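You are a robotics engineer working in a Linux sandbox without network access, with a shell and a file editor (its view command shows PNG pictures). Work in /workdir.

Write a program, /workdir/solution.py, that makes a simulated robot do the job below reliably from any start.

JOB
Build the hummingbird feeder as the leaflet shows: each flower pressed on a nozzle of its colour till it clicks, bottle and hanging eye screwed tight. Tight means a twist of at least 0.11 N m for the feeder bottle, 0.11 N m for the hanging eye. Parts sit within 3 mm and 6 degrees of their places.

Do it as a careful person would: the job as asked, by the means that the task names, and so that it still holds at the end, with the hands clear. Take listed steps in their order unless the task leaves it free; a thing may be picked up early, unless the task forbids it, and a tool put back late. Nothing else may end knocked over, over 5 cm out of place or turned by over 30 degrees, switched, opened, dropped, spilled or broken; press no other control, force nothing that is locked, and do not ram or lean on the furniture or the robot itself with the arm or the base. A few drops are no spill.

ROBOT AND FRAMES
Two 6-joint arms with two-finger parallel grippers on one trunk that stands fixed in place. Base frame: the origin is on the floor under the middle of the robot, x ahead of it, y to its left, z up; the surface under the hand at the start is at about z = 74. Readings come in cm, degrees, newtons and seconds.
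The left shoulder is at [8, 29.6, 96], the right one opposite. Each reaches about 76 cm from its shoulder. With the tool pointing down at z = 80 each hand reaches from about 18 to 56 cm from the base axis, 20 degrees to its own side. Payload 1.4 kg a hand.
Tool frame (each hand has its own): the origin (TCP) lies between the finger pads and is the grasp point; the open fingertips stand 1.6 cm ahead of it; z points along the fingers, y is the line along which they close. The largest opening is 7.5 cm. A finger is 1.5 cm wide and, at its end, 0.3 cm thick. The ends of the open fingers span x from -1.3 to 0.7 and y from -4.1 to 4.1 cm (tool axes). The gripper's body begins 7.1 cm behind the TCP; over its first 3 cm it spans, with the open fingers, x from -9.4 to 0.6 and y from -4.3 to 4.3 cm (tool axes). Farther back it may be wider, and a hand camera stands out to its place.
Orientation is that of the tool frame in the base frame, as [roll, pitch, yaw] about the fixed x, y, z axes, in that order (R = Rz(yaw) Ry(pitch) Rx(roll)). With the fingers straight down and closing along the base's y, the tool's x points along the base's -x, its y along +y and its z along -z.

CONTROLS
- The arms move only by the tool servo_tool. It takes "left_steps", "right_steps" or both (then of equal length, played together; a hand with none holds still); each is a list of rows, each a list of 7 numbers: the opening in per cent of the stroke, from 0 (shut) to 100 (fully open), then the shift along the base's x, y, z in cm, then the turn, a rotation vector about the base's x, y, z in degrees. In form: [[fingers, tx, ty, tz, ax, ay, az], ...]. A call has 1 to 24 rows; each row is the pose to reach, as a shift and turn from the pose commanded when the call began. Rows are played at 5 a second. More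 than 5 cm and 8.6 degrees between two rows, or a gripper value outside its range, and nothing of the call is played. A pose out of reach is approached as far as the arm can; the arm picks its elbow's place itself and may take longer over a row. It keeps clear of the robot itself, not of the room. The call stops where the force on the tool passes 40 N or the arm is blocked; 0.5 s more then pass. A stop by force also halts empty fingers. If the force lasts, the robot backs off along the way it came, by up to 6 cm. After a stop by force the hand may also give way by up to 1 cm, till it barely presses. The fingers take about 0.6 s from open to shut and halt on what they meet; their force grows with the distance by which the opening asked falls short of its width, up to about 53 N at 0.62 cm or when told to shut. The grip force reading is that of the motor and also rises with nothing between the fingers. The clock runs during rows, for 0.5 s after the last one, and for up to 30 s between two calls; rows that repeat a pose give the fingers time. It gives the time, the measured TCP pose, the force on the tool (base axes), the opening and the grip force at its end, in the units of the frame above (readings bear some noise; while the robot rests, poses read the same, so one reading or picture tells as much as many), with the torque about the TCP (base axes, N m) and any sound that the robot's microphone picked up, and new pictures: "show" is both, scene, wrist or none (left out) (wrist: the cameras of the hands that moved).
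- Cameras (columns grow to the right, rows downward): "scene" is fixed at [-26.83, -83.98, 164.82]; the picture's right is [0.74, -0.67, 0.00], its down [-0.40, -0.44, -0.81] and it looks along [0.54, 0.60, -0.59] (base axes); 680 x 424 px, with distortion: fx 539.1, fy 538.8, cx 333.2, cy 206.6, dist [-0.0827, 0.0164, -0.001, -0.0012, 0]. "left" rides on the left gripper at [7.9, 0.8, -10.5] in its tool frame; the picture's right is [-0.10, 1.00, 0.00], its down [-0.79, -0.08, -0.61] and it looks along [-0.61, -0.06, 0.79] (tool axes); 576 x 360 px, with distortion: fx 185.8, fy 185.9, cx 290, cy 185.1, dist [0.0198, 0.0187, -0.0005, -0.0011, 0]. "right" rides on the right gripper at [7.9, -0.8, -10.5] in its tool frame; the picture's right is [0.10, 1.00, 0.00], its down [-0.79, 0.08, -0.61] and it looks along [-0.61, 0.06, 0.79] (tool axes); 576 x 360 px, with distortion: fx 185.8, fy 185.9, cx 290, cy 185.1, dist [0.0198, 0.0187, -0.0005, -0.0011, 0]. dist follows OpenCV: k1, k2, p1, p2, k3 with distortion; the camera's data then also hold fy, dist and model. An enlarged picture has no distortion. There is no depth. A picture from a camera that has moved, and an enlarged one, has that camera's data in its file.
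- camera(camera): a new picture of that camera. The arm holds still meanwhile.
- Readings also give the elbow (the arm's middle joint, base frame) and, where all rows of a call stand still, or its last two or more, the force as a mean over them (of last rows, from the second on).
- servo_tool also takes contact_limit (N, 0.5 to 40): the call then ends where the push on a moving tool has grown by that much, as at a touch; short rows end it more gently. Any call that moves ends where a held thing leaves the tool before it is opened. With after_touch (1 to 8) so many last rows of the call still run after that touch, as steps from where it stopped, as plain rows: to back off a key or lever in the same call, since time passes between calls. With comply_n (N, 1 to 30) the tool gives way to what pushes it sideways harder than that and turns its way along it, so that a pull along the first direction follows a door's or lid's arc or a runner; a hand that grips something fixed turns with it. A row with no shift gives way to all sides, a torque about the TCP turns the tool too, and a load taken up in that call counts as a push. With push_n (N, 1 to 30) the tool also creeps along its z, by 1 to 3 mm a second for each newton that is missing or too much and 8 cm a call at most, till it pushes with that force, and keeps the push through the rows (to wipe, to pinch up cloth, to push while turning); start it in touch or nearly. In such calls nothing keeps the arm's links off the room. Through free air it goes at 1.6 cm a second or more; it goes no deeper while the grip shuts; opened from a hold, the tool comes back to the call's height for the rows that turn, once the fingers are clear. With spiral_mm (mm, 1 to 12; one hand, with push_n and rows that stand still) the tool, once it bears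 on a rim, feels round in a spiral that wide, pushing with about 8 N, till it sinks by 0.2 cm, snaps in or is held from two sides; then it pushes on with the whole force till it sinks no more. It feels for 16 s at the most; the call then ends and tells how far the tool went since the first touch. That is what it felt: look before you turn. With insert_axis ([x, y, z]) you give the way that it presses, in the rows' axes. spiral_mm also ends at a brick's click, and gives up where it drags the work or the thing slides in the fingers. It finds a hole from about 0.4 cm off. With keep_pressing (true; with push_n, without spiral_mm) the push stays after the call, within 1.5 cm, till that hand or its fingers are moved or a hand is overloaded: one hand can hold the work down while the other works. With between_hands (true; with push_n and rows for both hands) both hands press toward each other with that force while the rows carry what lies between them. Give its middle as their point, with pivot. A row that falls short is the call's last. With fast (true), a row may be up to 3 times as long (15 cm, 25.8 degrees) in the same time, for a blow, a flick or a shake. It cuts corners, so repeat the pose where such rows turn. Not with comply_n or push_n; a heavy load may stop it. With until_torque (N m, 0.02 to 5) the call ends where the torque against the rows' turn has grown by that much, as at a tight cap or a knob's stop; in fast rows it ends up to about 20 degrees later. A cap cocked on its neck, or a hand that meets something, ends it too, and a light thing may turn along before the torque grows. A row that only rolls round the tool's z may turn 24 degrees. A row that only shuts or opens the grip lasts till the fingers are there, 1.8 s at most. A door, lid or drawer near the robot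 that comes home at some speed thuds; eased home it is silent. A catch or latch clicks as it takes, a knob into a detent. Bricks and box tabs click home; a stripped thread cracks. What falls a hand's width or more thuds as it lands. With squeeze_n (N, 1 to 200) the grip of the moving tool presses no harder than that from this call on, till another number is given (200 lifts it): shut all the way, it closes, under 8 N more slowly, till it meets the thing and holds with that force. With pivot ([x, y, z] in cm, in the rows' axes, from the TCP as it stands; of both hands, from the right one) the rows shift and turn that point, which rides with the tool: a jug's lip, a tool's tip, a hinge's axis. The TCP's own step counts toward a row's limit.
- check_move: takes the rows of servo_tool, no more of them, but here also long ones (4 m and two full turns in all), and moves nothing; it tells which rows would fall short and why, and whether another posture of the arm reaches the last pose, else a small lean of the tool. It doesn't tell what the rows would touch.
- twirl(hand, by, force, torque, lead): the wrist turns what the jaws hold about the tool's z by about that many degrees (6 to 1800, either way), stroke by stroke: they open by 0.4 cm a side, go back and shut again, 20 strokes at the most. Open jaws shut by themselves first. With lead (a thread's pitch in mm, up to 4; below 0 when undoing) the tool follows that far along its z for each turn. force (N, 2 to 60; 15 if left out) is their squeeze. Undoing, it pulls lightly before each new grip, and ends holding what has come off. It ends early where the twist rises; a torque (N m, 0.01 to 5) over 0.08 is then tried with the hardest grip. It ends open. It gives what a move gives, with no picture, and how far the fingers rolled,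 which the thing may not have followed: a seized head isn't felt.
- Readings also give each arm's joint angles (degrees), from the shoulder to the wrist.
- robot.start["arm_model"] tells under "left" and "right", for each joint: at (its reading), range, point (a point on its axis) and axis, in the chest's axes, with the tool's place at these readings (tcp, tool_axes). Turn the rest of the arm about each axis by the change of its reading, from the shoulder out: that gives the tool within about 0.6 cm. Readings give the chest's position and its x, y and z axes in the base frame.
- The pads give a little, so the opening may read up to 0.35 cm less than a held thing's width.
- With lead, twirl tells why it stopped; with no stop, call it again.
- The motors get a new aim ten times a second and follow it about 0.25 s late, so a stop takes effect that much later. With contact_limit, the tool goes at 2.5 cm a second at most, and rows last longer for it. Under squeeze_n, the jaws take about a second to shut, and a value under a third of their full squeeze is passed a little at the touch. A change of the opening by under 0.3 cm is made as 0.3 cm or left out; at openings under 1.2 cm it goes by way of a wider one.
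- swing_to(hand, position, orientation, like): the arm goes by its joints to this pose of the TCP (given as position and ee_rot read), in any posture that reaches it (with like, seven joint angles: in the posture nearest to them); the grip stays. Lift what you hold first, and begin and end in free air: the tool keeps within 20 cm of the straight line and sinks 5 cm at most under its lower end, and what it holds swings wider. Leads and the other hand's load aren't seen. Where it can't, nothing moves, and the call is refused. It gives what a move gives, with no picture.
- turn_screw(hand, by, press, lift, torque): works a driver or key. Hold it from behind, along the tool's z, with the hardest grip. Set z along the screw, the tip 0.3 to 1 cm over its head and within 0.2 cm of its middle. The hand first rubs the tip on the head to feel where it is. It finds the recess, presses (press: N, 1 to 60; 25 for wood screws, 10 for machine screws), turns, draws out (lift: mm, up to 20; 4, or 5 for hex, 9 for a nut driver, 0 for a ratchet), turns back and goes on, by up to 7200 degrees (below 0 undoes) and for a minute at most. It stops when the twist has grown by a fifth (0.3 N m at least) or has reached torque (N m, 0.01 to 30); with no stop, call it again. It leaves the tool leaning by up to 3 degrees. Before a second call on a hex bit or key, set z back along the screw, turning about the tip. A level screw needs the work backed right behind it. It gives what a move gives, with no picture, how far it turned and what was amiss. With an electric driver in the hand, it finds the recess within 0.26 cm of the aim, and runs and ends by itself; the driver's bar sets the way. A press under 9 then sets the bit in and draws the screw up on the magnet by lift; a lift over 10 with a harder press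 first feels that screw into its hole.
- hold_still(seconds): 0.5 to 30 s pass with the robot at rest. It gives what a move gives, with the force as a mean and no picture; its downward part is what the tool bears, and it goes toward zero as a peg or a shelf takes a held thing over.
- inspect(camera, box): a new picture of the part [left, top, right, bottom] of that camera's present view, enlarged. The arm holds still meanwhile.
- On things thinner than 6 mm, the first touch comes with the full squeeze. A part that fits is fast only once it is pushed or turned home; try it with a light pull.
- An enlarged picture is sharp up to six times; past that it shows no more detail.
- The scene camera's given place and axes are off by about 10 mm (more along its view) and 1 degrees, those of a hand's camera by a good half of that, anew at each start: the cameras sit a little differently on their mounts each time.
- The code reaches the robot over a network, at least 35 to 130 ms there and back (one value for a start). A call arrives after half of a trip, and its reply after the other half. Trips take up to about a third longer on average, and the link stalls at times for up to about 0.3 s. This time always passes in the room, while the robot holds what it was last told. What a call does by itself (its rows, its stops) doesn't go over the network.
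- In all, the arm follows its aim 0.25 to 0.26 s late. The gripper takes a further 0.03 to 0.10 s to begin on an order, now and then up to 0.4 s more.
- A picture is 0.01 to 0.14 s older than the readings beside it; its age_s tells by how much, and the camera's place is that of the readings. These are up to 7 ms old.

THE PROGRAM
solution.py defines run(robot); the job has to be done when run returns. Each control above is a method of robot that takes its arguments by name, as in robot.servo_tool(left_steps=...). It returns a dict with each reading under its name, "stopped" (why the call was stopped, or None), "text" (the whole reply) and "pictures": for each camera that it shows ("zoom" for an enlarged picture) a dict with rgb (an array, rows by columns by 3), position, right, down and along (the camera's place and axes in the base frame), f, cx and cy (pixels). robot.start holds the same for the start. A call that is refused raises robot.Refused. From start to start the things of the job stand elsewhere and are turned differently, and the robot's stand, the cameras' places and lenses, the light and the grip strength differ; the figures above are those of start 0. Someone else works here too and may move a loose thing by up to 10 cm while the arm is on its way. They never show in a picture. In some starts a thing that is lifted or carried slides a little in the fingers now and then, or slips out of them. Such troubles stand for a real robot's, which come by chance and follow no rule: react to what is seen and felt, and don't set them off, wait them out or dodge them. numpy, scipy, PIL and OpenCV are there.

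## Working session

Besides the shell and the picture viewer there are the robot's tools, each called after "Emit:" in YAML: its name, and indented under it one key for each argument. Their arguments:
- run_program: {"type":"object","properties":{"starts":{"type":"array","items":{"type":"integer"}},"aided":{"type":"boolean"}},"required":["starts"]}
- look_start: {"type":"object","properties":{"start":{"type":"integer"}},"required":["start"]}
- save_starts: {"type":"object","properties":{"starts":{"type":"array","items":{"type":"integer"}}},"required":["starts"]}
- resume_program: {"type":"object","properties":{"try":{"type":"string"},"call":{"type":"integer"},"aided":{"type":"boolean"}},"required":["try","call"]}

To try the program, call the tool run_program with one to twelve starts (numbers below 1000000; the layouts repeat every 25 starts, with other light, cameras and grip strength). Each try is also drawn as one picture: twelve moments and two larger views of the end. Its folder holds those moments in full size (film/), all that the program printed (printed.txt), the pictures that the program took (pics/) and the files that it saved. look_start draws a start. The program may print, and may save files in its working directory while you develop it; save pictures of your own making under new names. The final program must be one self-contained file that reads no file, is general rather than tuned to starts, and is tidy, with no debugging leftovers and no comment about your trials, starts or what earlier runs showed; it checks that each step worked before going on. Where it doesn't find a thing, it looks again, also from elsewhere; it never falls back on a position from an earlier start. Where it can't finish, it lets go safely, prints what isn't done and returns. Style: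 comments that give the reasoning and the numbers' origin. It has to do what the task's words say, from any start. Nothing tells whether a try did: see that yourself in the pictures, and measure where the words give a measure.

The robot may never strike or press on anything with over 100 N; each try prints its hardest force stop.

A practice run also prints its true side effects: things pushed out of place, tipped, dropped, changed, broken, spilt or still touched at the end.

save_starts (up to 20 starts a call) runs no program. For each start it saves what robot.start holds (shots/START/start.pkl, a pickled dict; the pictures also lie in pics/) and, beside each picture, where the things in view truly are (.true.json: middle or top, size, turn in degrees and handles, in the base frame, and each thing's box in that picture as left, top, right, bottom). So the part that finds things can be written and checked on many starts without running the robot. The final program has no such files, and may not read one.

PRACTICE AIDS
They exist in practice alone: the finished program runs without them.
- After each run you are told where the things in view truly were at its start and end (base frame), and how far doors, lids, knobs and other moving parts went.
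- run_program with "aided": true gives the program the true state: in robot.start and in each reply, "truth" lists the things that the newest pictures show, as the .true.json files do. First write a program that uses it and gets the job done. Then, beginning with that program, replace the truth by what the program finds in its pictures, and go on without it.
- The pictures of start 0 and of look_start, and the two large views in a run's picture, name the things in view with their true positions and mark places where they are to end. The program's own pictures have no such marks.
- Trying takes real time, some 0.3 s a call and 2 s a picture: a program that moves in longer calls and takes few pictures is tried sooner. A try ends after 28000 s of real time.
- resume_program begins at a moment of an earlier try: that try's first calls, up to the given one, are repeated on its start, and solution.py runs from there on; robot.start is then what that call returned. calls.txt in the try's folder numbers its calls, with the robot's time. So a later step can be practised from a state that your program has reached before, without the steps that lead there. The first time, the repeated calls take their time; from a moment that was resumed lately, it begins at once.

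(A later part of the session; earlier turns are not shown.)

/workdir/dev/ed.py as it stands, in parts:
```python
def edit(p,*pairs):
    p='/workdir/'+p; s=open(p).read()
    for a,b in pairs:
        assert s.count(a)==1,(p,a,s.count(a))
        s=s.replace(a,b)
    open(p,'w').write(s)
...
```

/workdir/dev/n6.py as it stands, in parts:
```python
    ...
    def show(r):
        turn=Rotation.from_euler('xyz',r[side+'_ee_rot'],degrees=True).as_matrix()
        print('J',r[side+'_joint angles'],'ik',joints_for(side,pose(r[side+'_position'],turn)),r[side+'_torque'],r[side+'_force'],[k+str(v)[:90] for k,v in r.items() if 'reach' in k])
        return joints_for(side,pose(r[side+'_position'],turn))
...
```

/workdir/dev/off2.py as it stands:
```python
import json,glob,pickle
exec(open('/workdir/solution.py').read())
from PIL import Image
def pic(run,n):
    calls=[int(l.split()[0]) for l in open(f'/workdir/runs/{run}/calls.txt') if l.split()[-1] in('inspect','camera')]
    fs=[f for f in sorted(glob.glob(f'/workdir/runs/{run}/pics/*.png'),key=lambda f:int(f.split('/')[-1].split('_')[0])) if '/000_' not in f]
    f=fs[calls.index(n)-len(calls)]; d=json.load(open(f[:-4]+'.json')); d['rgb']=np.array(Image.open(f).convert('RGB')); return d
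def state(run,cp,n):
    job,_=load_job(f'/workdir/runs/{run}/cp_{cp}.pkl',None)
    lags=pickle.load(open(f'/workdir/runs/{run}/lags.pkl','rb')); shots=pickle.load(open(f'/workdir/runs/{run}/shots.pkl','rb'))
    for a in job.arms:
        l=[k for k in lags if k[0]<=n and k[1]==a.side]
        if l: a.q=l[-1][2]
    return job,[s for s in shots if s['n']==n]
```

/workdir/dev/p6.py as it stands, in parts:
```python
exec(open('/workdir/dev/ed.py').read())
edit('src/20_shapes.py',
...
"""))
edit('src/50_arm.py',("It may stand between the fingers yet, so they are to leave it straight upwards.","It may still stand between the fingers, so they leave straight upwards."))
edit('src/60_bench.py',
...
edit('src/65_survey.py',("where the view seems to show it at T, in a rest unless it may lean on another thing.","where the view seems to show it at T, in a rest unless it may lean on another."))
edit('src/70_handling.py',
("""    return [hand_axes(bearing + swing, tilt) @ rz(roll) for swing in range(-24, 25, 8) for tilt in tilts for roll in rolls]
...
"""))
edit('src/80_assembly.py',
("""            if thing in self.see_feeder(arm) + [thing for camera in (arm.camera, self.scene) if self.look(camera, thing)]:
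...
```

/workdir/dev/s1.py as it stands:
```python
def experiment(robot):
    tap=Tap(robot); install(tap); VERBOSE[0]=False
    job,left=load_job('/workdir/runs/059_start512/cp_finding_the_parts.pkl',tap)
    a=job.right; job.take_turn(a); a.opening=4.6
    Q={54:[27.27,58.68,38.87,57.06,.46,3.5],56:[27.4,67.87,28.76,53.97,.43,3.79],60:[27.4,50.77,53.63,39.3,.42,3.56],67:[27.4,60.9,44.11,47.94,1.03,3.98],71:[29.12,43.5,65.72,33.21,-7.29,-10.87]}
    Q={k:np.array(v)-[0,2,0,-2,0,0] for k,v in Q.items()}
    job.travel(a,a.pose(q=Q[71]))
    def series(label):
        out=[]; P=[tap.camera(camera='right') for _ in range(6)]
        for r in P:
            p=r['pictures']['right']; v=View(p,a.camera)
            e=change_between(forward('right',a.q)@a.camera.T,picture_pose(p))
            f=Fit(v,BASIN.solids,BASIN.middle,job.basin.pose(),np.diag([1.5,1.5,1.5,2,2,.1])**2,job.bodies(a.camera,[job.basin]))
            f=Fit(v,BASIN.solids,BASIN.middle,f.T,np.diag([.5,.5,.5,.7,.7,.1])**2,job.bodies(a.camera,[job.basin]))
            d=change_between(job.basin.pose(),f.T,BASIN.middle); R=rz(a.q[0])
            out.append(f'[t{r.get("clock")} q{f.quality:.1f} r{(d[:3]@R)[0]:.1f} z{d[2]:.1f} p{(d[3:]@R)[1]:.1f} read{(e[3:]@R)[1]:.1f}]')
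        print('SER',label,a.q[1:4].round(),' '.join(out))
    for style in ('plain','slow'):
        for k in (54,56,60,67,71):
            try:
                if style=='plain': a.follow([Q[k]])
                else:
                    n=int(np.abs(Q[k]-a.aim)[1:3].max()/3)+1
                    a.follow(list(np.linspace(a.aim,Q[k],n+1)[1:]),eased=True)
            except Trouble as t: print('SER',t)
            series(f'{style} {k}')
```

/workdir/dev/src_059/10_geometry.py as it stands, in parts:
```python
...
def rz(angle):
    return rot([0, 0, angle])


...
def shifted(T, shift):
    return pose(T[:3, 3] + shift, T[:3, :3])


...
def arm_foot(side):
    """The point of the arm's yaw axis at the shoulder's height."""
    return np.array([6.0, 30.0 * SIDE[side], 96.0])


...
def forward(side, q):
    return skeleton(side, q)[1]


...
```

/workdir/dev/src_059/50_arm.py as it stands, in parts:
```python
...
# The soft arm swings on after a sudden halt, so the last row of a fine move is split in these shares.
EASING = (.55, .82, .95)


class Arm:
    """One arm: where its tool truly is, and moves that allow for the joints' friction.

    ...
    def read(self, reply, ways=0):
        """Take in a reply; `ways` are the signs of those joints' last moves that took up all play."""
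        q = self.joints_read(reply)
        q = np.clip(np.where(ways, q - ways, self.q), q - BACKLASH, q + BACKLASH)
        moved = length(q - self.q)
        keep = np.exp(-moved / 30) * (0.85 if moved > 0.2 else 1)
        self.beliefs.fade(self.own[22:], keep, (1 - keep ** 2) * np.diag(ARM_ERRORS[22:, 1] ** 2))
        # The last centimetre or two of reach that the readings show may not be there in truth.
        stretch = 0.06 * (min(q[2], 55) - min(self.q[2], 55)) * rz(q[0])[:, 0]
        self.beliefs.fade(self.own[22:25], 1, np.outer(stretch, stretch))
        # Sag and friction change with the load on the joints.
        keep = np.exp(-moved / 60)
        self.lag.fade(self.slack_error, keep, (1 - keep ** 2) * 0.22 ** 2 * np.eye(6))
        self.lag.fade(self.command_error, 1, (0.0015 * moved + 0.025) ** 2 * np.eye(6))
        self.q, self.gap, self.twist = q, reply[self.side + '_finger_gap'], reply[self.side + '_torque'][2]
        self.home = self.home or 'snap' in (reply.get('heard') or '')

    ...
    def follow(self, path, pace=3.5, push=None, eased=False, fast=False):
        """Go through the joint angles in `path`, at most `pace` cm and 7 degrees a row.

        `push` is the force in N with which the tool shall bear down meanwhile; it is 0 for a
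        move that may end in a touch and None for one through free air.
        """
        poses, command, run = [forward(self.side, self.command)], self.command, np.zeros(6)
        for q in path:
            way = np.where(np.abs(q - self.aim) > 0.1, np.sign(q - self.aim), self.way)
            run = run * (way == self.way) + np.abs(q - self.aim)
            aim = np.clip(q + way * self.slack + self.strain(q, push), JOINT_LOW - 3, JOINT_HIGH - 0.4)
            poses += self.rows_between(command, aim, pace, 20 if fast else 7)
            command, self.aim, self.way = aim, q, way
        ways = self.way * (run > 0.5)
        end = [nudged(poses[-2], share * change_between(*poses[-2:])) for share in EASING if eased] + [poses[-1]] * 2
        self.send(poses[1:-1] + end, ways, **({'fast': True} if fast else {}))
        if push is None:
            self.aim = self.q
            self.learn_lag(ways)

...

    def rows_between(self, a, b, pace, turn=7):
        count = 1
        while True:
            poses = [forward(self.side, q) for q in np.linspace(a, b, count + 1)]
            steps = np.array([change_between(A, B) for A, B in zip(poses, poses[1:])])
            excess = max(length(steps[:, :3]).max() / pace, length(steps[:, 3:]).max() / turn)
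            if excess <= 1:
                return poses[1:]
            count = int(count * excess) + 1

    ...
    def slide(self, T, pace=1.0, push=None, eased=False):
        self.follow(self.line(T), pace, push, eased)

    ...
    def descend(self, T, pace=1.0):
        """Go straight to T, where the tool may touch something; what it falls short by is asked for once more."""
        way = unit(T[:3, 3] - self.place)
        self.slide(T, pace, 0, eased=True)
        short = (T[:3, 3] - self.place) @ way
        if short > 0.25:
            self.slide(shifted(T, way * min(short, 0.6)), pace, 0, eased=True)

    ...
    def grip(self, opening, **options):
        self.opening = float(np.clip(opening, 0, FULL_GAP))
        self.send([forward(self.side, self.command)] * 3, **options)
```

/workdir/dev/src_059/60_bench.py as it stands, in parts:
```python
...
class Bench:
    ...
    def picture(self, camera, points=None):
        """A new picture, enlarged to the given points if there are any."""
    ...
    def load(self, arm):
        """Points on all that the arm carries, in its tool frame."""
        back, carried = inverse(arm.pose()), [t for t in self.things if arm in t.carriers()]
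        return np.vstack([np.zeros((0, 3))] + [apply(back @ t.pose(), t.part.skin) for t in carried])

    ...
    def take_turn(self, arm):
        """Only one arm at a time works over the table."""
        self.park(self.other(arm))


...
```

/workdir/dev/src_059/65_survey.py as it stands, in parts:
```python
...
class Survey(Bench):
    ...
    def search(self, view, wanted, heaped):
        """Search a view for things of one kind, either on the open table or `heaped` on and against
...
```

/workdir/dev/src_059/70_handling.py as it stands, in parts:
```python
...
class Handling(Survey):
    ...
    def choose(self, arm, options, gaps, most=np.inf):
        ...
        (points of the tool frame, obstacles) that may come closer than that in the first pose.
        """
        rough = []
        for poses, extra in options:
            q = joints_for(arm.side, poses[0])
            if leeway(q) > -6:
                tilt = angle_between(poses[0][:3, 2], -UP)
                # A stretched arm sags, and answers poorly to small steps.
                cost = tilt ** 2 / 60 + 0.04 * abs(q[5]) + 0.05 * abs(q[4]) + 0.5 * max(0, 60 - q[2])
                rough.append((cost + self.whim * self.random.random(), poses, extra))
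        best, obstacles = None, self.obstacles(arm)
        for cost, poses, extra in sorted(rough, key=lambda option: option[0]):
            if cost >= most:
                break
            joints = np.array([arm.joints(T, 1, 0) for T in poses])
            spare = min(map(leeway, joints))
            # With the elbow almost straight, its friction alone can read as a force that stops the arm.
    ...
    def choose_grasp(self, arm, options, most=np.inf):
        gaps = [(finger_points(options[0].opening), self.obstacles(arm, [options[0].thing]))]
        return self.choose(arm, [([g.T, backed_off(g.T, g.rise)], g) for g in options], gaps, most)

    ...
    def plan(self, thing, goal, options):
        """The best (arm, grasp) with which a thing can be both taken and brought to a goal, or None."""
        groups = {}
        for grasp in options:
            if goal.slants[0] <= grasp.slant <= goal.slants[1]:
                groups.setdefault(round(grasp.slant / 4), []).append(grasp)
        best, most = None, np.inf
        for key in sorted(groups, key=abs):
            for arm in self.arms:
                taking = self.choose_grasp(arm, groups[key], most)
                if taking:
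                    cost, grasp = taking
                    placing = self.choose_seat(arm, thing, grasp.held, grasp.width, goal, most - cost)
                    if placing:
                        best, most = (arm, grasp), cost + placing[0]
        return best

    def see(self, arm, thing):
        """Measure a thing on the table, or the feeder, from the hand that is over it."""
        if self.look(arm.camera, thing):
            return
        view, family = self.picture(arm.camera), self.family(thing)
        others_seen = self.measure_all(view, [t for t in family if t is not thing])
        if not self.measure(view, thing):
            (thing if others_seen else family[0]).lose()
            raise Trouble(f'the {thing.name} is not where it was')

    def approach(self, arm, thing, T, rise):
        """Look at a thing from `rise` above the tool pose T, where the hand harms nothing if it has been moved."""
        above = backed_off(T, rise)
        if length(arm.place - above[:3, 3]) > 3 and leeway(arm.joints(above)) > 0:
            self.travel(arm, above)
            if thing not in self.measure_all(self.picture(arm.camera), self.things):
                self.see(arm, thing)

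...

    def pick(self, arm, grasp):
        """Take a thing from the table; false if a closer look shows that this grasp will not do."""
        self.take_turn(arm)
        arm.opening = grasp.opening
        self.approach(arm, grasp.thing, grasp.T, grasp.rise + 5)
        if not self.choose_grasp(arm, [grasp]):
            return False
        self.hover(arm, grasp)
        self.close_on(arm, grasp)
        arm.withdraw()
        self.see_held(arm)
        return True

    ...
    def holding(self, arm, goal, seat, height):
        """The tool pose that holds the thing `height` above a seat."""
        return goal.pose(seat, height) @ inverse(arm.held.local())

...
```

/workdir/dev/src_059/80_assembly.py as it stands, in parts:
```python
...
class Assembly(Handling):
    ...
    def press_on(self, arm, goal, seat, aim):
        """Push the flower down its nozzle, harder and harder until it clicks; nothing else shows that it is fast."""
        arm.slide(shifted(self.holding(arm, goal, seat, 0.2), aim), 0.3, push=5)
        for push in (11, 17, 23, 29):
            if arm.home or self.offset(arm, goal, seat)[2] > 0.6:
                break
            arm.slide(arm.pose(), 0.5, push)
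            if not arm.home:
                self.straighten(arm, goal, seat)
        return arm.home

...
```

```bash
cd /workdir; grep "^SER\| r n" runs/060_start512/log.txt | sed 's/tNone //g' | cut -c1-260; sed -n 32,50p runs/060_start512/calls.txt | tr '\n' ';'
```

```text
   [34] r n39 at[53.09 -5.11 89.67] off[-0.27 -0.43  0.11] F[-7.1, -3.4, -2.3] T[0.01, 0.02, 0.02] g4.57  
   [35] r n4 at[53.85 -5.62 89.14] off[0.38 0.47 1.08] F[-12.2, -5.9, -2.7] T[0.04, -0.07, -0.03] g4.57  
SER plain 54 [56. 38. 58.] [q0.8 r3.4 z2.8 p-4.5 read1.0] [q0.8 r3.5 z2.8 p-4.7 read1.6] [q0.8 r3.3 z2.5 p-4.3 read1.5] [q0.8 r3.0 z2.1 p-3.6 read1.5] [q0.8 r2.6 z1.6 p-2.9 read1.5] [q0.7 r2.4 z1.3 p-2.5 read1.6]
   [42] r n3 at[57.21 -4.01 86.16] off[ 0.45 -0.18  1.44] F[-12.4, -8.1, 0.2] T[0.06, -0.12, -0.04] g4.57  
SER plain 56 [66. 28. 55.] [q0.8 r4.2 z3.2 p-5.0 read-0.3] [q0.8 r4.3 z3.4 p-5.0 read-0.3] [q0.1 r2.1 z1.6 p0.4 read0.4] [q0.1 r2.3 z1.6 p-0.7 read1.4] [q0.1 r2.5 z2.9 p-1.2 read1.2] [q0.0 r-0.1 z1.4 p0.7 read0.7]
   [49] r n3 at[53.71 -5.76 87.82] off[-1.54 -1.28 -3.17] F[11.6, 6.9, 1.2] T[-0.09, 0.06, -0.01] g4.57  
SER the right hand was held back by 2.9 cm
SER plain 60 [50. 54. 45.] [q0.7 r-5.5 z-4.2 p0.6 read0.6] [q0.7 r-5.0 z-4.5 p3.0 read0.9] [q0.0 r-1.2 z-2.4 p-0.2 read0.7] [q0.0 r-2.1 z-1.0 p0.1 read-0.2] [q0.0 r-0.7 z-3.1 p-0.7 read-1.2] [q0.0 r-2.6 z-2.1 p-0.0 read-1.3]
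   [56] r n4 at[52.76 -6.09 82.62] off[-1.2  -1.1  -1.29] F[-8.6, -4.2, -0.4] T[-0.02, -0.08, -0.05] g4.57  
SER plain 67 [59. 47. 51.] [q0.8 r0.4 z-0.2 p0.2 read0.0] [q0.8 r0.4 z-0.2 p0.2 read0.0] [q0.8 r0.4 z-0.2 p0.2 read0.0] [q0.8 r0.4 z-0.2 p0.1 read0.0] [q0.8 r0.4 z-0.2 p0.2 read0.0] [q0.8 r0.4 z-0.2 p0.2 read0.0]
   [63] r n5 at[52.92 -5.44 89.31] off[-0.11 -0.42 -1.09] F[7.1, 4.1, 2.6] T[-0.01, 0.05, 0.05] g4.57  
SER plain 71 [42. 65. 37.] [q0.8 r0.0 z-0.3 p0.2 read0.0] [q0.8 r0.1 z-0.2 p0.0 read0.1] [q0.8 r0.1 z-0.2 p0.0 read0.1] [q0.8 r0.1 z-0.2 p0.0 read0.1] [q0.8 r0.1 z-0.2 p0.0 read0.1] [q0.8 r0.1 z-0.2 p0.0 read0.1]
   [70] r n13 at[53.1  -5.82 88.12] off[-0.22  0.33  0.22] F[-9.6, -4.8, -2.5] T[0.05, -0.1, -0.08] g4.57  
SER slow 54 [57. 39. 59.] [q0.8 r0.8 z-0.0 p0.5 read0.1] [q0.8 r0.8 z-0.0 p0.5 read0.1] [q0.8 r0.8 z-0.0 p0.5 read0.1] [q0.8 r0.8 z-0.0 p0.4 read0.1] [q0.8 r0.8 z-0.0 p0.5 read0.1] [q0.8 r0.8 z-0.0 p0.5 read0.1]
   [77] r n8 at[55.73 -4.65 83.38] off[-1.13 -0.23 -1.93] F[1.8, 0.9, -2.1] T[0.0, 0.09, 0.0] g4.57  
SER the right hand was held back by 2.6 cm
SER slow 56 [67. 31. 56.] [q0.8 r1.8 z0.3 p0.0 read-0.1] [q0.8 r1.7 z0.1 p0.4 read-0.3] [q0.8 r1.7 z0.1 p0.4 read-0.3] [q0.8 r1.7 z0.1 p0.4 read-0.3] [q0.8 r1.7 z0.1 p0.5 read-0.3] [q0.8 r1.7 z0.1 p0.4 read-0.3]
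   [84] r n12 at[55.52 -4.64 89.67] off[ 0.06  0.32 -0.34] F[8.7, 4.5, 3.8] T[-0.05, 0.07, 0.0] g4.57  
SER slow 60 [49. 53. 42.] [q0.9 r-0.2 z-0.8 p1.0 read0.1] [q0.9 r0.3 z-0.2 p0.4 read0.4] [q0.9 r0.7 z0.2 p-0.5 read0.7] [q0.9 r0.8 z0.2 p-0.7 read0.8] [q0.9 r0.8 z0.2 p-0.7 read0.8] [q0.9 r0.8 z0.2 p-0.7 read0.8]
   [91] r n8 at[54.17 -5.24 84.42] off[-0.27  0.17  0.37] F[-8.9, -3.5, -1.5] T[0.01, -0.05, -0.02] g4.57  
SER slow 67 [58. 46. 49.] [q0.8 r0.5 z-0.2 p0.2 read0.0] [q0.7 r0.5 z-0.2 p0.2 read0.0] [q0.8 r0.5 z-0.2 p0.2 read0.0] [q0.7 r0.5 z-0.2 p0.2 read0.0] [q0.7 r0.5 z-0.2 p0.2 read0.0] [q0.7 r0.5 z-0.2 p0.3 read0.0]
   [98] r n11 at[53.12 -5.52 89.49] off[ 0.02 -0.58 -1.02] F[7.4, 3.8, 1.2] T[-0.02, 0.1, 0.08] g4.57  
SER slow 71 [42. 66. 36.] [q0.8 r-0.0 z-0.3 p0.2 read-0.0] [q0.8 r-0.0 z-0.3 p0.3 read-0.0] [q0.8 r-0.0 z-0.3 p0.3 read-0.0] [q0.8 r-0.0 z-0.3 p0.3 read-0.0] [q0.8 r-0.0 z-0.3 p0.3 read-0.0] [q0.8 r-0.0 z-0.3 p0.2 read-0.0]
32 63.2 s servo_tool;33 68.6 s servo_tool;34 72.2 s servo_tool;35 73.6 s servo_tool;36 73.7 s camera;37 73.8 s camera;38 73.9 s camera;39 74.0 s camera;40 74.2 s camera;41 74.3 s camera;42 76.3 s servo_tool;43 76.5 s camera;44 76.5 s camera;45 76.7 s camera;46 76.8 s camera;47 76.9 s camera;48 77.0 s camera;49 79.5 s servo_tool;50 79.7 s camera;
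```

```bash
cd /workdir; python3 - <<'E'
exec(open('/workdir/dev/ed.py').read())
edit('src/50_arm.py',
("EASING = (.55, .82, .95)\n","""EASING = (.55, .82, .95)
# With the elbow straighter than this, a brisk move leaves the arm swinging by centimetres that the
# readings do not show. So there the elbow goes only so many degrees a row, and every move is eased.
STRETCHED, ELBOW_PACE = 60, 2
"""),
("        ways = self.way * (run > 0.5)\n","        ways, eased = self.way * (run > 0.5), eased or self.aim[2] < STRETCHED\n"),
("        count = 1\n        while True:","        count = 1 + int(abs(b[2] - a[2]) / ELBOW_PACE) * (min(a[2], b[2]) < STRETCHED)\n        while True:"))
edit('src/70_handling.py',("0.5 * max(0, 60 - q[2])","0.5 * max(0, STRETCHED - q[2])"))
s=open('dev/s1.py').read()
i=s.index("    for style in")
s=s[:i]+'''    global ELBOW_PACE
    for ELBOW_PACE in (3,2,1.2):
        for k in (54,56,60,56,71,56,71):
            try: a.follow([Q[k]])
            except Trouble as t: print('SER',t)
            series(f'{ELBOW_PACE} {k}')
'''
s=s.replace('range(6)]','range(4)]').replace('t{r.get("clock")} ','')
open('dev/s1.py','w').write(s)
E
dev/mk s1.py
```

```text
(no output)
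```

Emit:
resume_program:
  try: "059_start512"
  call: 31
  aided: true

```text
start 512: the program ran to its end; ended at 186 s after 114 calls; force stops 1, the hardest at 40 N; side effects: none; picture: runs/061_start512/film.png
truly, at the start (base frame, cm): feeder basin middle [57.8, -4.4, 76.7], turned 115.0 degrees; feeder cover middle [40.5, 23.6, 74.9], turned 76.0 degrees; rain hood middle [60.7, -26.9, 75.7], turned 105.0 degrees; ant cup middle [44.6, -20.4, 75.0], turned 18.0 degrees; yellow feeder flower middle [41.2, 37.7, 75.0], turned -88.0 degrees; white feeder flower middle [56.9, 14.0, 75.0], turned -174.0 degrees; yellow feeder flower middle [41.1, -2.9, 75.0], turned 178.0 degrees; white feeder flower middle [66.5, 22.4, 75.0], turned 130.0 degrees; yellow feeder flower middle [65.5, 42.8, 75.0], turned 81.0 degrees; white feeder flower middle [52.8, 33.5, 75.0], turned 5.0 degrees; feeder bottle middle [43.6, -49.7, 76.8], turned 135.0 degrees; hanging eye middle [45.9, -31.2, 74.9], turned 42.0 degrees
truly, at the end (base frame, cm): feeder basin middle [57.8, -4.4, 76.7], turned 115.0 degrees; feeder cover middle [40.5, 23.6, 74.9], turned 76.0 degrees; rain hood middle [60.7, -26.9, 75.7], turned 105.0 degrees; ant cup middle [44.6, -20.4, 75.0], turned 18.0 degrees; yellow feeder flower middle [41.2, 37.7, 75.0], turned -88.0 degrees; white feeder flower middle [56.9, 14.0, 75.0], turned -174.0 degrees; yellow feeder flower middle [41.1, -2.9, 75.0], turned 178.0 degrees; white feeder flower middle [66.5, 22.4, 75.0], turned 130.0 degrees; yellow feeder flower middle [65.5, 42.8, 75.0], turned 81.0 degrees; white feeder flower middle [52.8, 33.5, 75.0], turned 5.0 degrees; feeder bottle middle [43.6, -49.7, 76.8], turned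 135.0 degrees; hanging eye middle [45.9, -31.2, 74.9], turned 42.0 degrees; leaflet middle [86.5, -1.5, 87.3], turned -90.0 degrees; table football ball middle [66.6, -44.1, 76.3], turned 78.0 degrees; small wooden dish middle [66.8, -44.5, 75.4], turned -91.0 degrees
SER 1.2 71 [41. 66. 35.] [q0.8 r-0.0 z-0.3 p0.3 read-0.0] [q0.8 r-0.0 z-0.3 p0.3 read-0.0] [q0.8 r-0.0 z-0.3 p0.3 read-0.0] [q0.8 r-0.0 z-0.3 p0.3 read-0.0]
stat {'route': [2.0, 0.0], 'servo_tool': [30.0, 120.0], 'camera': [84.0, 80.0], 'fit': [168.0, 9.0]} real 212
```

```bash
cd /workdir; grep "^SER" runs/061_start512/log.txt | cut -c1-260
```

```text
SER 3 54 [57. 38. 59.] [q0.8 r1.0 z-0.0 p0.2 read0.0] [q0.8 r1.0 z-0.0 p0.1 read0.0] [q0.8 r1.0 z-0.0 p0.2 read0.0] [q0.8 r1.0 z-0.0 p0.2 read0.0]
SER 3 56 [66. 29. 55.] [q0.7 r2.7 z0.9 p-1.2 read0.5] [q0.7 r2.7 z0.9 p-1.2 read1.2] [q0.8 r2.7 z0.9 p-1.2 read1.4] [q0.8 r2.7 z0.9 p-1.2 read1.4]
SER 3 60 [49. 52. 42.] [q1.0 r-1.0 z-1.4 p2.3 read0.1] [q0.9 r-0.6 z-1.0 p1.6 read0.1] [q0.9 r-0.4 z-0.9 p1.3 read-0.2] [q0.9 r-0.0 z-0.5 p0.7 read-0.2]
SER 3 56 [65. 31. 55.] [q0.8 r1.6 z0.1 p0.2 read-0.2] [q0.8 r1.4 z-0.1 p0.6 read-0.5] [q0.8 r1.4 z-0.2 p0.8 read-0.7] [q0.8 r1.2 z-0.4 p1.2 read-1.1]
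SER 3 71 [42. 65. 36.] [q0.8 r-0.5 z-0.7 p0.9 read-0.2] [q0.8 r0.1 z-0.2 p0.3 read0.4] [q0.8 r0.5 z0.2 p-0.3 read0.6] [q0.7 r0.5 z0.2 p-0.4 read0.6]
SER 3 56 [64. 32. 54.] [q0.9 r1.5 z-0.0 p0.2 read-0.0] [q0.9 r1.5 z-0.0 p0.2 read-0.1] [q0.9 r1.5 z-0.0 p0.2 read-0.1] [q0.8 r1.5 z-0.0 p0.2 read-0.1]
SER 3 71 [42. 66. 35.] [q0.8 r-0.9 z-1.1 p1.5 read-0.3] [q0.8 r-0.7 z-0.9 p1.3 read-0.6] [q0.8 r-0.6 z-0.9 p1.3 read-0.9] [q0.8 r-0.5 z-0.7 p0.9 read-0.5]
SER 2 54 [57. 39. 59.] [q0.8 r0.9 z-0.0 p0.3 read0.0] [q0.8 r0.9 z-0.0 p0.3 read0.0] [q0.8 r0.9 z-0.0 p0.3 read0.0] [q0.8 r0.9 z-0.0 p0.3 read0.0]
SER the right hand was held back by 2.0 cm
SER 2 56 [67. 30. 56.] [q0.8 r3.1 z1.5 p-2.4 read0.6] [q0.8 r3.1 z1.5 p-2.4 read1.3] [q0.8 r3.1 z1.5 p-2.4 read2.4] [q0.8 r3.1 z1.5 p-2.4 read2.4]
SER the right hand was stopped: stopped in row 2 (right hand): the force on the tool passed its limit at 40 N (the readings are from after the stop); the commanded pose is now the measured one
SER 2 60 [70. 30. 58.] [q0.8 r0.9 z-1.0 p2.5 read0.4] [q0.9 r0.7 z-1.2 p2.7 read0.7] [q0.8 r0.4 z-1.5 p3.2 read-0.4] [q0.8 r0.3 z-1.7 p3.5 read-1.1]
SER 2 56 [64. 30. 54.] [q0.8 r1.9 z0.2 p0.2 read-0.1] [q0.9 r1.9 z0.2 p0.2 read-0.1] [q0.8 r1.9 z0.2 p0.1 read-0.1] [q0.8 r1.9 z0.2 p0.2 read-0.1]
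SER 2 71 [42. 65. 36.] [q0.8 r-0.1 z-0.3 p0.4 read-0.1] [q0.8 r-0.1 z-0.3 p0.4 read-0.1] [q0.8 r-0.1 z-0.3 p0.4 read-0.1] [q0.8 r-0.1 z-0.3 p0.4 read-0.1]
SER 2 56 [65. 30. 56.] [q0.8 r1.8 z0.0 p0.4 read-0.2] [q0.8 r1.8 z0.0 p0.4 read-0.2] [q0.8 r1.8 z0.0 p0.4 read-0.2] [q0.8 r1.8 z0.0 p0.4 read-0.2]
SER 2 71 [42. 66. 35.] [q0.8 r-0.1 z-0.3 p0.4 read-0.3] [q0.8 r-0.2 z-0.3 p0.5 read-0.3] [q0.8 r-0.2 z-0.3 p0.5 read-0.3] [q0.8 r-0.2 z-0.3 p0.5 read-0.3]
SER 1.2 54 [56. 39. 59.] [q0.8 r0.8 z-0.0 p0.4 read0.0] [q0.8 r0.8 z-0.0 p0.4 read0.0] [q0.8 r0.8 z-0.0 p0.4 read0.0] [q0.8 r0.8 z-0.0 p0.4 read0.0]
SER 1.2 56 [66. 31. 56.] [q0.8 r1.8 z0.1 p0.4 read-0.2] [q0.8 r1.8 z0.1 p0.4 read-0.1] [q0.8 r1.8 z0.1 p0.4 read-0.1] [q0.8 r1.8 z0.1 p0.4 read-0.1]
SER 1.2 60 [50. 53. 42.] [q0.9 r0.2 z-0.2 p0.1 read-0.1] [q0.9 r0.3 z-0.2 p0.1 read-0.1] [q0.9 r0.3 z-0.2 p0.2 read-0.1] [q0.9 r0.2 z-0.2 p0.1 read-0.1]
SER 1.2 56 [64. 30. 55.] [q0.8 r1.8 z0.1 p0.2 read0.0] [q0.8 r1.8 z0.1 p0.2 read0.0] [q0.8 r1.8 z0.1 p0.2 read0.0] [q0.8 r1.8 z0.1 p0.2 read0.0]
SER 1.2 71 [42. 64. 36.] [q0.8 r-0.0 z-0.3 p0.2 read-0.1] [q0.8 r-0.0 z-0.3 p0.3 read-0.1] [q0.8 r-0.0 z-0.3 p0.3 read-0.1] [q0.8 r-0.0 z-0.3 p0.3 read-0.1]
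SER 1.2 56 [65. 29. 56.] [q0.8 r1.9 z0.1 p0.3 read0.0] [q0.8 r1.9 z0.1 p0.3 read0.0] [q0.8 r1.9 z0.1 p0.2 read0.0] [q0.8 r1.9 z0.1 p0.2 read0.0]
SER 1.2 71 [41. 66. 35.] [q0.8 r-0.0 z-0.3 p0.3 read-0.0] [q0.8 r-0.0 z-0.3 p0.3 read-0.0] [q0.8 r-0.0 z-0.3 p0.3 read-0.0] [q0.8 r-0.0 z-0.3 p0.3 read-0.0]
```

```bash
cd /workdir; python3 - <<'E'
exec(open('/workdir/dev/ed.py').read())
edit('src/50_arm.py',
("STRETCHED, ELBOW_PACE = 60, 2","STRETCHED, ELBOW_PACE = 55, 1.2"),
("(min(q[2], 55) - min(self.q[2], 55))","(min(q[2], STRETCHED) - min(self.q[2], STRETCHED))"),
("        count = 1 + int(abs(b[2] - a[2]) / ELBOW_PACE) * (min(a[2], b[2]) < STRETCHED)\n",
"""        if (a[2] - STRETCHED) * (b[2] - STRETCHED) < -1:
            border = a + (b - a) * (STRETCHED - a[2]) / (b[2] - a[2])
            return self.rows_between(a, border, pace, turn) + self.rows_between(border, b, pace, turn)
        count = 1 + int(abs(b[2] - a[2]) / ELBOW_PACE) * (a[2] + b[2] < 2 * STRETCHED)
"""),
("def rows_between(self, a, b, pace, turn=7):","def rows_between(self, a, b, pace, turn):"))
edit('src/70_handling.py',("0.5 * max(0, STRETCHED - q[2])","0.5 * max(0, 60 - q[2])"),
("""            return
        view, family = self.picture(arm.camera), self.family(thing)
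""","""            return
        arm.grip(arm.opening)  # in case the arm still swings
        view, family = self.picture(arm.camera), self.family(thing)
"""),
("""        \"\"\"Take a thing from the table; false if a closer look shows that this grasp will not do.\"\"\"
        self.take_turn(arm)
        arm.opening = grasp.opening
        self.approach(arm, grasp.thing, grasp.T, grasp.rise + 5)
        if not self.choose_grasp(arm, [grasp]):
""","""        \"\"\"Take a thing from the table; false if a closer look shows that this grasp is much worse than planned.\"\"\"
        planned, _ = self.choose_grasp(arm, [grasp])
        self.take_turn(arm)
        arm.opening = grasp.opening
        self.approach(arm, grasp.thing, grasp.T, grasp.rise + 5)
        if not self.choose_grasp(arm, [grasp], planned + self.whim + 20):
"""))
E
grep -n "self.see(" src/*.py; grep -n "choose_grasp" src/*.py
```

```text
src/70_handling.py:219:                self.see(arm, thing)
src/70_handling.py:250:            self.see(arm, grasp.thing)
src/70_handling.py:395:            self.see(arm, flower)
src/70_handling.py:420:        self.see(arm, flower)
src/70_handling.py:440:        self.see(arm, thing)
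src/70_handling.py:454:        self.see(arm, thing)
src/70_handling.py:173:    def choose_grasp(self, arm, options, most=np.inf):
src/70_handling.py:194:                taking = self.choose_grasp(arm, groups[key], most)
src/70_handling.py:262:        planned, _ = self.choose_grasp(arm, [grasp])
src/70_handling.py:266:        if not self.choose_grasp(arm, [grasp], planned + self.whim + 20):
```

```bash
cd /workdir; python3 - <<'E'
exec(open('/workdir/dev/ed.py').read())
edit('src/70_handling.py',
("""    def pick(self, arm, grasp):
        \"\"\"Take a thing from the table; false if a closer look shows that this grasp is much worse than planned.\"\"\"
        planned, _ = self.choose_grasp(arm, [grasp])
""","""    def pick(self, arm, grasp, cost):
        \"\"\"Take a thing from the table; false if a closer look shows that this grasp costs much more than planned.\"\"\"
"""),
("planned + self.whim + 20","cost + self.whim + 12"),
("The best (arm, grasp) with which","The best (arm, grasp, its cost) with which"),
("best, most = (arm, grasp), cost + placing[0]","best, most = (arm, grasp, cost), cost + placing[0]"))
E
awk 'length>120' src/*.py; for s in 523 522 519; do echo == $s; grep -n "press_on\|STEP\| align " runs/059_start$s/log.txt | cut -c1-170 | grep -B1 "False" | grep -v "^--"; done
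```

```text
== 523
708:  [290] align left    off[0.04 0.06 1.6 ] err[-0.04 -0.01  0.04] tilt1
710:  [291] press_on left    False off[-0.23  0.26  0.75] F[-2.1, 2.6, 9.2] 
839:  [332] align left    off[-0.02 -0.03  1.5 ] err[ 0.08  0.08 -0.06] tilt1
841:  [333] press_on left    False off[-0.35  0.15  0.66] F[0.5, -1.1, 10.7] 
880:  [343] align left    off[ 0.02 -0.08  1.7 ] err[ 0.13  0.13 -0.05] tilt1
882:  [344] press_on left    False off[-0.29  0.37  0.66] F[-0.9, 2.0, 9.7] 
922:  [355] align left    off[-0.02 -0.15  1.58] err[ 0.09  0.06 -0.07] tilt1
924:  [356] press_on left    False off[-0.33  0.22  0.68] F[-1.5, 2.9, 10.0] 
963:  [366] align left    off[0.09 0.17 1.66] err[ 0.1   0.07 -0.09] tilt1
965:  [367] press_on left    False off[-0.32  0.57  0.67] F[-1.9, 3.5, 10.2] 
1003:  [376] align left    off[ 0.12 -0.01  1.49] err[ 0.14  0.1  -0.07] tilt1
1005:  [377] press_on left    False off[-0.23  0.36  0.7 ] F[1.8, -1.4, 9.0] 
1042:  [385] align left    off[-0.11 -0.03  1.67] err[ 0.11  0.08 -0.09] tilt1
1044:  [386] press_on left    False off[-0.51  0.35  0.67] F[0.1, 0.7, 10.3] 
== 522
331:  [148] align left    off[-0.02 -0.08  1.58] err[0.04 0.04 0.05] tilt0
333:  [149] press_on left    False off[-0.27  0.26  0.67] F[0.3, 0.0, 10.2] 
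354:  [157] align left    off[-0.05 -0.    1.58] err[ 0.02  0.12 -0.05] tilt0
356:  [158] press_on left    False off[-0.35  0.32  0.68] F[-2.7, 3.0, 10.1] 
377:  [166] align left    off[-0.    0.2   1.61] err[ 0.07  0.13 -0.02] tilt0
379:  [167] press_on left    False off[-0.37  0.47  0.68] F[0.2, 1.2, 10.3] 
847:  [351] align left    off[-0.04  0.09  1.46] err[0.03 0.1  0.02] tilt1
849:  [352] press_on left    False off[-0.14  0.19  0.69] F[2.6, -2.1, 8.8] 
946:  [378] align left    off[-0.01  0.13  1.44] err[-0.03  0.15 -0.  ] tilt1
948:  [379] press_on left    False off[-0.13  0.27  0.71] F[3.6, -1.3, 8.3] 
== 519
306:  [125] align left    off[-0.01 -0.02  1.72] err[ 0.04 -0.08 -0.05] tilt0
308:  [126] press_on left    False off[-0.24  0.16  0.77] F[1.4, -0.7, 9.8] 
325:  [134] align left    off[0.04 0.08 1.6 ] err[-0.03 -0.08 -0.06] tilt1
327:  [135] press_on left    False off[-0.27  0.14  0.76] F[2.2, -2.7, 9.7] 
346:  [145] align left    off[-0.02  0.15  1.66] err[ 0.01 -0.1  -0.01] tilt1
348:  [146] press_on left    False off[-0.22  0.13  0.74] F[3.4, -4.9, 9.4] 
747:  [320] align left    off[0.07 0.06 1.56] err[-0.14 -0.02  0.01] tilt1
749:  [321] press_on left    False off[-0.15  0.25  0.73] F[-0.4, 1.6, 8.1] 
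```

```bash
cd /workdir; python3 - <<'E'
exec(open('/workdir/dev/off2.py').read())
import re
for s,lo,hi in((523,328,345),(522,144,168)):
    L=pickle.load(open(f'runs/059_start{s}/lags.pkl','rb'))
    for l in L:
        if lo<=l[0]<=hi: 
            T=forward(l[1],l[2]); R=rz(l[2][0])
            print(l[0],l[-1],l[-2],'rad/tan/z',(T[:3,3]-arm_foot(l[1]))@R,'q',l[2][1:5],'cmd-q',(l[3]-l[2])[:5],'aim-q',(l[4]-l[2])[1:4],'slack',l[6][1:4])
E
grep -n "press_on" runs/059_start52[23]/log.txt | grep True | cut -c1-150
```

```text
328 settle None rad/tan/z [ 50.74   0.17 -13.08] q [44.66 78.24 31.77  2.94] cmd-q [-0.32  0.88  0.3  -0.13  0.59] aim-q [ 0.04 -0.1   0.19] slack [0.84 0.4  0.32]
329 settle None rad/tan/z [ 50.7    0.21 -13.1 ] q [44.6  78.39 31.71  3.15] cmd-q [-0.32  0.96  0.09  0.05  0.49] aim-q [ 0.11 -0.32  0.32] slack [0.85 0.41 0.28]
333 slide 5 rad/tan/z [ 50.43   0.31 -13.95] q [45.42 78.76 31.4   3.57] cmd-q [ 0.01  3.    2.07 -0.14  0.14] aim-q [ 0.4   0.59 -1.69] slack [0.85 0.42 0.25]
334 slide None rad/tan/z [ 50.65   0.4  -12.7 ] q [44.45 77.6  32.98  3.89] cmd-q [ 0.06 -0.9  -0.32  0.04 -0.16] aim-q [-0.04  0.1  -0.21] slack [0.85 0.42 0.25]
338 settle None rad/tan/z [ 50.81   0.24 -13.06] q [44.74 78.07 31.8   3.19] cmd-q [-0.21  0.9   0.31  0.16  0.34] aim-q [ 0.05 -0.12  0.37] slack [0.85 0.44 0.22]
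339 settle None rad/tan/z [ 50.82   0.23 -13.01] q [44.98 77.44 32.49  3.19] cmd-q [-0.17  0.68  0.89 -0.42  0.27] aim-q [-0.18  0.44 -0.26] slack [0.86 0.45 0.16]
340 settle None rad/tan/z [ 50.77   0.2  -12.91] q [44.68 77.76 32.35  3.04] cmd-q [-0.22  0.99  0.53 -0.23  0.37] aim-q [ 0.13  0.06 -0.06] slack [0.85 0.47 0.17]
344 slide 5 rad/tan/z [ 50.3    0.21 -13.98] q [45.43 78.72 31.78  3.19] cmd-q [-0.13  3.18  1.87 -0.18  0.08] aim-q [ 0.56  0.33 -1.79] slack [0.87 0.47 0.18]
345 slide None rad/tan/z [ 50.86   0.26 -12.85] q [44.97 77.05 32.92  3.32] cmd-q [-0.08 -1.26 -0.13  0.31 -0.06] aim-q [-0.39  0.34  0.13] slack [0.87 0.47 0.18]
145 settle None rad/tan/z [ 49.41  -0.65 -13.09] q [41.16 84.66 28.02 -3.54] cmd-q [-0.48  0.79  0.69 -0.59  0.62] aim-q [-0.1   0.3  -0.25] slack [0.89 0.39 0.34]
149 slide 5 rad/tan/z [ 49.04  -0.57 -14.  ] q [41.64 85.9  26.88 -3.25] cmd-q [-0.32  3.28  1.65  0.08  0.62] aim-q [ 0.69  0.19 -1.47] slack [0.89 0.4  0.36]
150 slide None rad/tan/z [ 49.24  -0.46 -12.83] q [40.92 84.29 29.09 -2.9 ] cmd-q [-0.28 -1.09 -0.14 -0.18  0.12] aim-q [-0.2   0.27 -0.54] slack [0.89 0.41 0.36]
154 settle None rad/tan/z [ 49.33  -0.44 -13.1 ] q [40.88 85.22 27.59 -2.81] cmd-q [-0.21  1.12  0.09  0.08  0.1 ] aim-q [ 0.19 -0.32  0.3 ] slack [0.93 0.42 0.23]
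158 slide 5 rad/tan/z [ 48.97  -0.55 -14.02] q [41.64 85.89 27.07 -3.1 ] cmd-q [ 0.48  3.36  1.65  0.04 -0.11] aim-q [ 0.71  0.19 -1.68] slack [0.95 0.4  0.19]
159 slide None rad/tan/z [ 49.29  -0.57 -12.74] q [40.76 84.43 28.84 -3.24] cmd-q [ 0.33 -0.97 -0.27 -0.13 -0.12] aim-q [-0.02  0.13 -0.32] slack [0.95 0.41 0.2 ]
163 settle None rad/tan/z [ 49.19  -0.42 -13.07] q [40.77 85.24 27.97 -2.81] cmd-q [-0.32  1.07  0.32 -0.12  0.2 ] aim-q [ 0.12 -0.08  0.01] slack [0.95 0.41 0.14]
167 slide 5 rad/tan/z [ 48.84  -0.51 -14.03] q [41.6  85.89 27.41 -3.01] cmd-q [-0.19  3.27  1.84 -0.12 -0.05] aim-q [ 0.61  0.38 -1.87] slack [0.96 0.4  0.15]
168 slide None rad/tan/z [ 49.38  -0.46 -12.87] q [41.1  84.13 28.86 -2.83] cmd-q [-0.29 -1.16 -0.32  0.18 -0.33] aim-q [-0.2   0.09  0.03] slack [0.96 0.41 0.16]
runs/059_start522/log.txt:280:  [123] press_on left    True off[-0.19  0.21 -0.07] F[-0.5, 2.2, 4.9] 
runs/059_start522/log.txt:404:  [177] press_on left    True off[-0.56  0.47 -0.34] F[1.9, -0.3, 12.5] 
runs/059_start522/log.txt:538:  [240] press_on left    True off[-0.19  0.23 -0.07] F[-1.3, 3.2, 5.9] 
runs/059_start522/log.txt:623:  [274] press_on left    True off[-0.27  0.1  -0.18] F[0.3, 0.5, 11.1] 
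runs/059_start522/log.txt:732:  [313] press_on left    True off[-0.38  0.05 -0.21] F[1.8, -3.3, 12.8] 
runs/059_start522/log.txt:989:  [389] press_on left    True off[-0.07  0.23 -0.35] F[-2.3, 4.3, 11.2] 
runs/059_start523/log.txt:295:  [116] press_on left    True off[-0.23  0.21 -0.18] F[2.0, -1.4, 12.9] 
runs/059_start523/log.txt:389:  [162] press_on left    True off[-0.28  0.26 -0.01] F[-2.3, 8.2, 4.8] 
runs/059_start523/log.txt:531:  [221] press_on left    True off[-0.18  0.09 -0.15] F[1.7, 0.4, 5.6] 
runs/059_start523/log.txt:637:  [260] press_on left    True off[-0.1   0.04 -0.03] F[2.0, -2.1, 6.6] 
runs/059_start523/log.txt:766:  [308] press_on left    True off[-0.04  0.18 -0.05] F[3.4, -3.1, 6.5] 
runs/059_start523/log.txt:1087:  [398] press_on left    True off[-0.54  0.33 -0.32] F[0.6, 0.4, 10.8] 
```

```bash
cd /workdir; cat runs/05[89]_*/log.txt | grep -o "\(press_on\|slip_on\|touch_on\) [a-z]* *\(True\|False\)" | tr -s ' ' | sort | uniq -c; python3 - <<'E'
import re,glob,numpy as np
rows=[]
for f in sorted(glob.glob('/workdir/runs/05[89]_*/log.txt')):
    last=None
    for l in open(f):
        m=re.search(r'align (\w+) +off\[(.*?)\] err\[(.*?)\]',l)
        if m: last=(np.array(m[2].split(),float),np.array(m[3].split(),float))
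        m=re.search(r'press_on (\w+) +(True|False) off\[(.*?)\]',l)
        if m and last:
            foot=np.array([6,30 if m[1]=='left' else -30]); u=np.array([32,-7])-foot; u=u/np.linalg.norm(u); R=np.array([u,[-u[1],u[0]]])
            true=R@(last[0]-last[1])[:2]; after=R@(np.array(m[3].split(),float)-last[0])[:2]
            rows.append((m[1]=='left',m[2]=='True',*true,*after))
R=np.array(rows,float); np.set_printoptions(precision=2,suppress=True)
for left in(1,0):
    for ok in(1,0):
        k=R[(R[:,0]==left)&(R[:,1]==ok)]
        if len(k): print('left' if left else 'right','ok' if ok else 'miss',len(k),'true offset before (rad,tan)',k[:,2:4].mean(0),k[:,2:4].std(0),'shift in press',k[:,4:].mean(0),k[:,4:].std(0))
E
```

```text
     22 press_on left False
    140 press_on left True
      4 press_on right True
      1 slip_on left False
     23 slip_on left True
      2 slip_on right False
     49 slip_on right True
     11 touch_on left True
      1 touch_on right False
     37 touch_on right True
left ok 140 true offset before (rad,tan) [ 0.02 -0.01] [0.11 0.11] shift in press [-0.23 -0.06] [0.19 0.1 ]
left miss 22 true offset before (rad,tan) [-0.03 -0.01] [0.13 0.12] shift in press [-0.35 -0.08] [0.14 0.06]
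right ok 4 true offset before (rad,tan) [ 0.02 -0.03] [0.06 0.06] shift in press [-0.17  0.1 ] [0.25 0.09]
```

```bash
cd /workdir; python3 - <<'E'
exec(open('/workdir/dev/ed.py').read())
edit('src/80_assembly.py',
("""        arm.slide(shifted(self.holding(arm, goal, seat, 0.2), aim), 0.3, push=5)
""","""        # Until it is met, a push also bends the soft arm towards its foot; so the nozzle's tip goes in first.
        arm.descend(shifted(self.holding(arm, goal, seat, 0.4), aim), 0.3)
        arm.slide(shifted(self.holding(arm, goal, seat, 0.2), aim), 0.3, push=5)
"""))
E
dev/mk f1.py; sed -n 1290,1345p runs/059_start518/log.txt | grep -v "fit\[" | cut -c1-170
```

```text
   [586] r n9 at[29.87 -8.53 95.62] off[-0.02  0.18 -0.01] F[3.3, 0.4, 0.0] T[0.05, 0.07, -0.01] g2.24  
  [586] shove right False way[0.78 0.03 0.  ]
  [586] touch_on right    True off[-0.18 -0.03 -0.13] F[3.3, 0.4, 0.0] err[-0.29  0.23 -0.23] tilt0
   [587] r n2 at[29.79 -8.56 95.79] off[0.19 0.21 0.01] F[4.0, 0.3, -0.9] T[0.03, 0.04, -0.03] g2.24  
   [588] r n3 at[29.71 -8.58 95.77] off[ 0.12  0.18 -0.02] F[4.1, 0.3, -1.5] T[0.02, 0.0, -0.01] g3.43  
   [589] r n5 at[30.6  -9.96 98.98] off[-0.1   0.26 -0.32] F[-0.6, -0.8, -3.0] T[0.08, 0.0, -0.05] g3.43  
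  [593] height_of right hanging eye 0.70 err[-0.02  0.2  -0.1 ] tilt0
  [593] regrip right hanging eye
   route [4.5 2.  2.  0. ] 0.1 (15, [[32, -11, 100], [33, -9, 102], [31, -7, 103]])
   [595] r n27 at[ 29.49  -8.16 100.91] off[ 0.24 -0.08 -0.18] F[3.5, 3.4, 2.1] T[0.04, 0.05, -0.04] g4.46  
   [597] r n7 at[ 29.28  -7.8  100.78] off[-0.21  0.12  0.46] F[-0.9, -0.1, 1.4] T[-0.02, -0.02, -0.02] g4.46  
   [598] r n8 at[ 29.43  -7.85 100.95] off[-0.1   0.11  0.59] F[0.2, 0.8, 2.4] T[-0.06, 0.0, -0.02] g4.46  
   [599] r n8 at[29.42 -7.93 98.24] off[-0.09  0.08  0.68] F[0.0, 0.1, 1.9] T[-0.03, 0.03, -0.03] g4.46  
   [600] servo_tool stopped in row 1 (right hand): the held thing left the tool; the commanded pose is now the measured one {}
hanging eye: the right hand was stopped: stopped in row 1 (right hand): the held thing left the tool; the commanded pose is now the measured one
  [600] recover 
   [601] r n2 at[29.37 -7.8  98.  ] off[0. 0. 0.] F[-0.1, 2.4, 0.5] T[-0.02, 0.0, 0.0] g0.76  
   [602] r n3 at[29.37 -7.8  98.  ] off[0. 0. 0.] F[1.1, 0.2, 0.0] T[0.02, -0.03, -0.05] g2.94  
   [603] r n4 at[ 29.28  -7.88 100.84] off[-0.03  0.05 -0.68] F[-1.2, -0.3, -2.1] T[0.06, -0.01, -0.03] g2.94  
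  [604] regrip right hanging eye
   [605] r n2 at[ 29.42  -7.98 101.08] off[ 0.35 -0.1  -0.08] F[4.4, 3.0, 2.5] T[0.0, 0.04, 0.03] g4.46  
   [607] r n6 at[ 29.27  -7.97 100.71] off[-0.12  0.08  0.39] F[0.3, 0.9, 2.4] T[-0.06, 0.02, 0.0] g4.46  
   [608] r n8 at[29.2  -8.06 98.22] off[-0.12  0.03  0.65] F[0.6, -0.4, 0.7] T[-0.03, 0.06, -0.05] g4.46  
   [609] r n3 at[29.14 -8.01 98.1 ] off[-0.13  0.1   0.53] F[-0.4, 1.0, 2.4] T[-0.1, -0.07, 0.01] g0.76 {'squeeze_n': 40} 
  [609] close_on right hanging eye slant-0 tilt1 at[29 -8 98] gap 0.76
  [609] shove right False way[0.97 0.03 0.  ]
   [610] r n3 at[29.18 -7.97 98.03] off[-0.9  -0.12  1.99] F[-4.4, -1.5, 6.7] T[-0.12, -0.19, 0.03] g0.76  
   [611] r n13 at[29.07 -7.95 97.93] off[-0.56  0.34  1.55] F[1.4, 1.5, 9.7] T[0.19, -0.22, 0.05] g0.76  
   [612] r n12 at[29.05 -7.96 97.88] off[-0.13  0.7   1.57] F[1.8, 1.8, 11.3] T[-0.02, -0.2, 0.07] g0.76  
```

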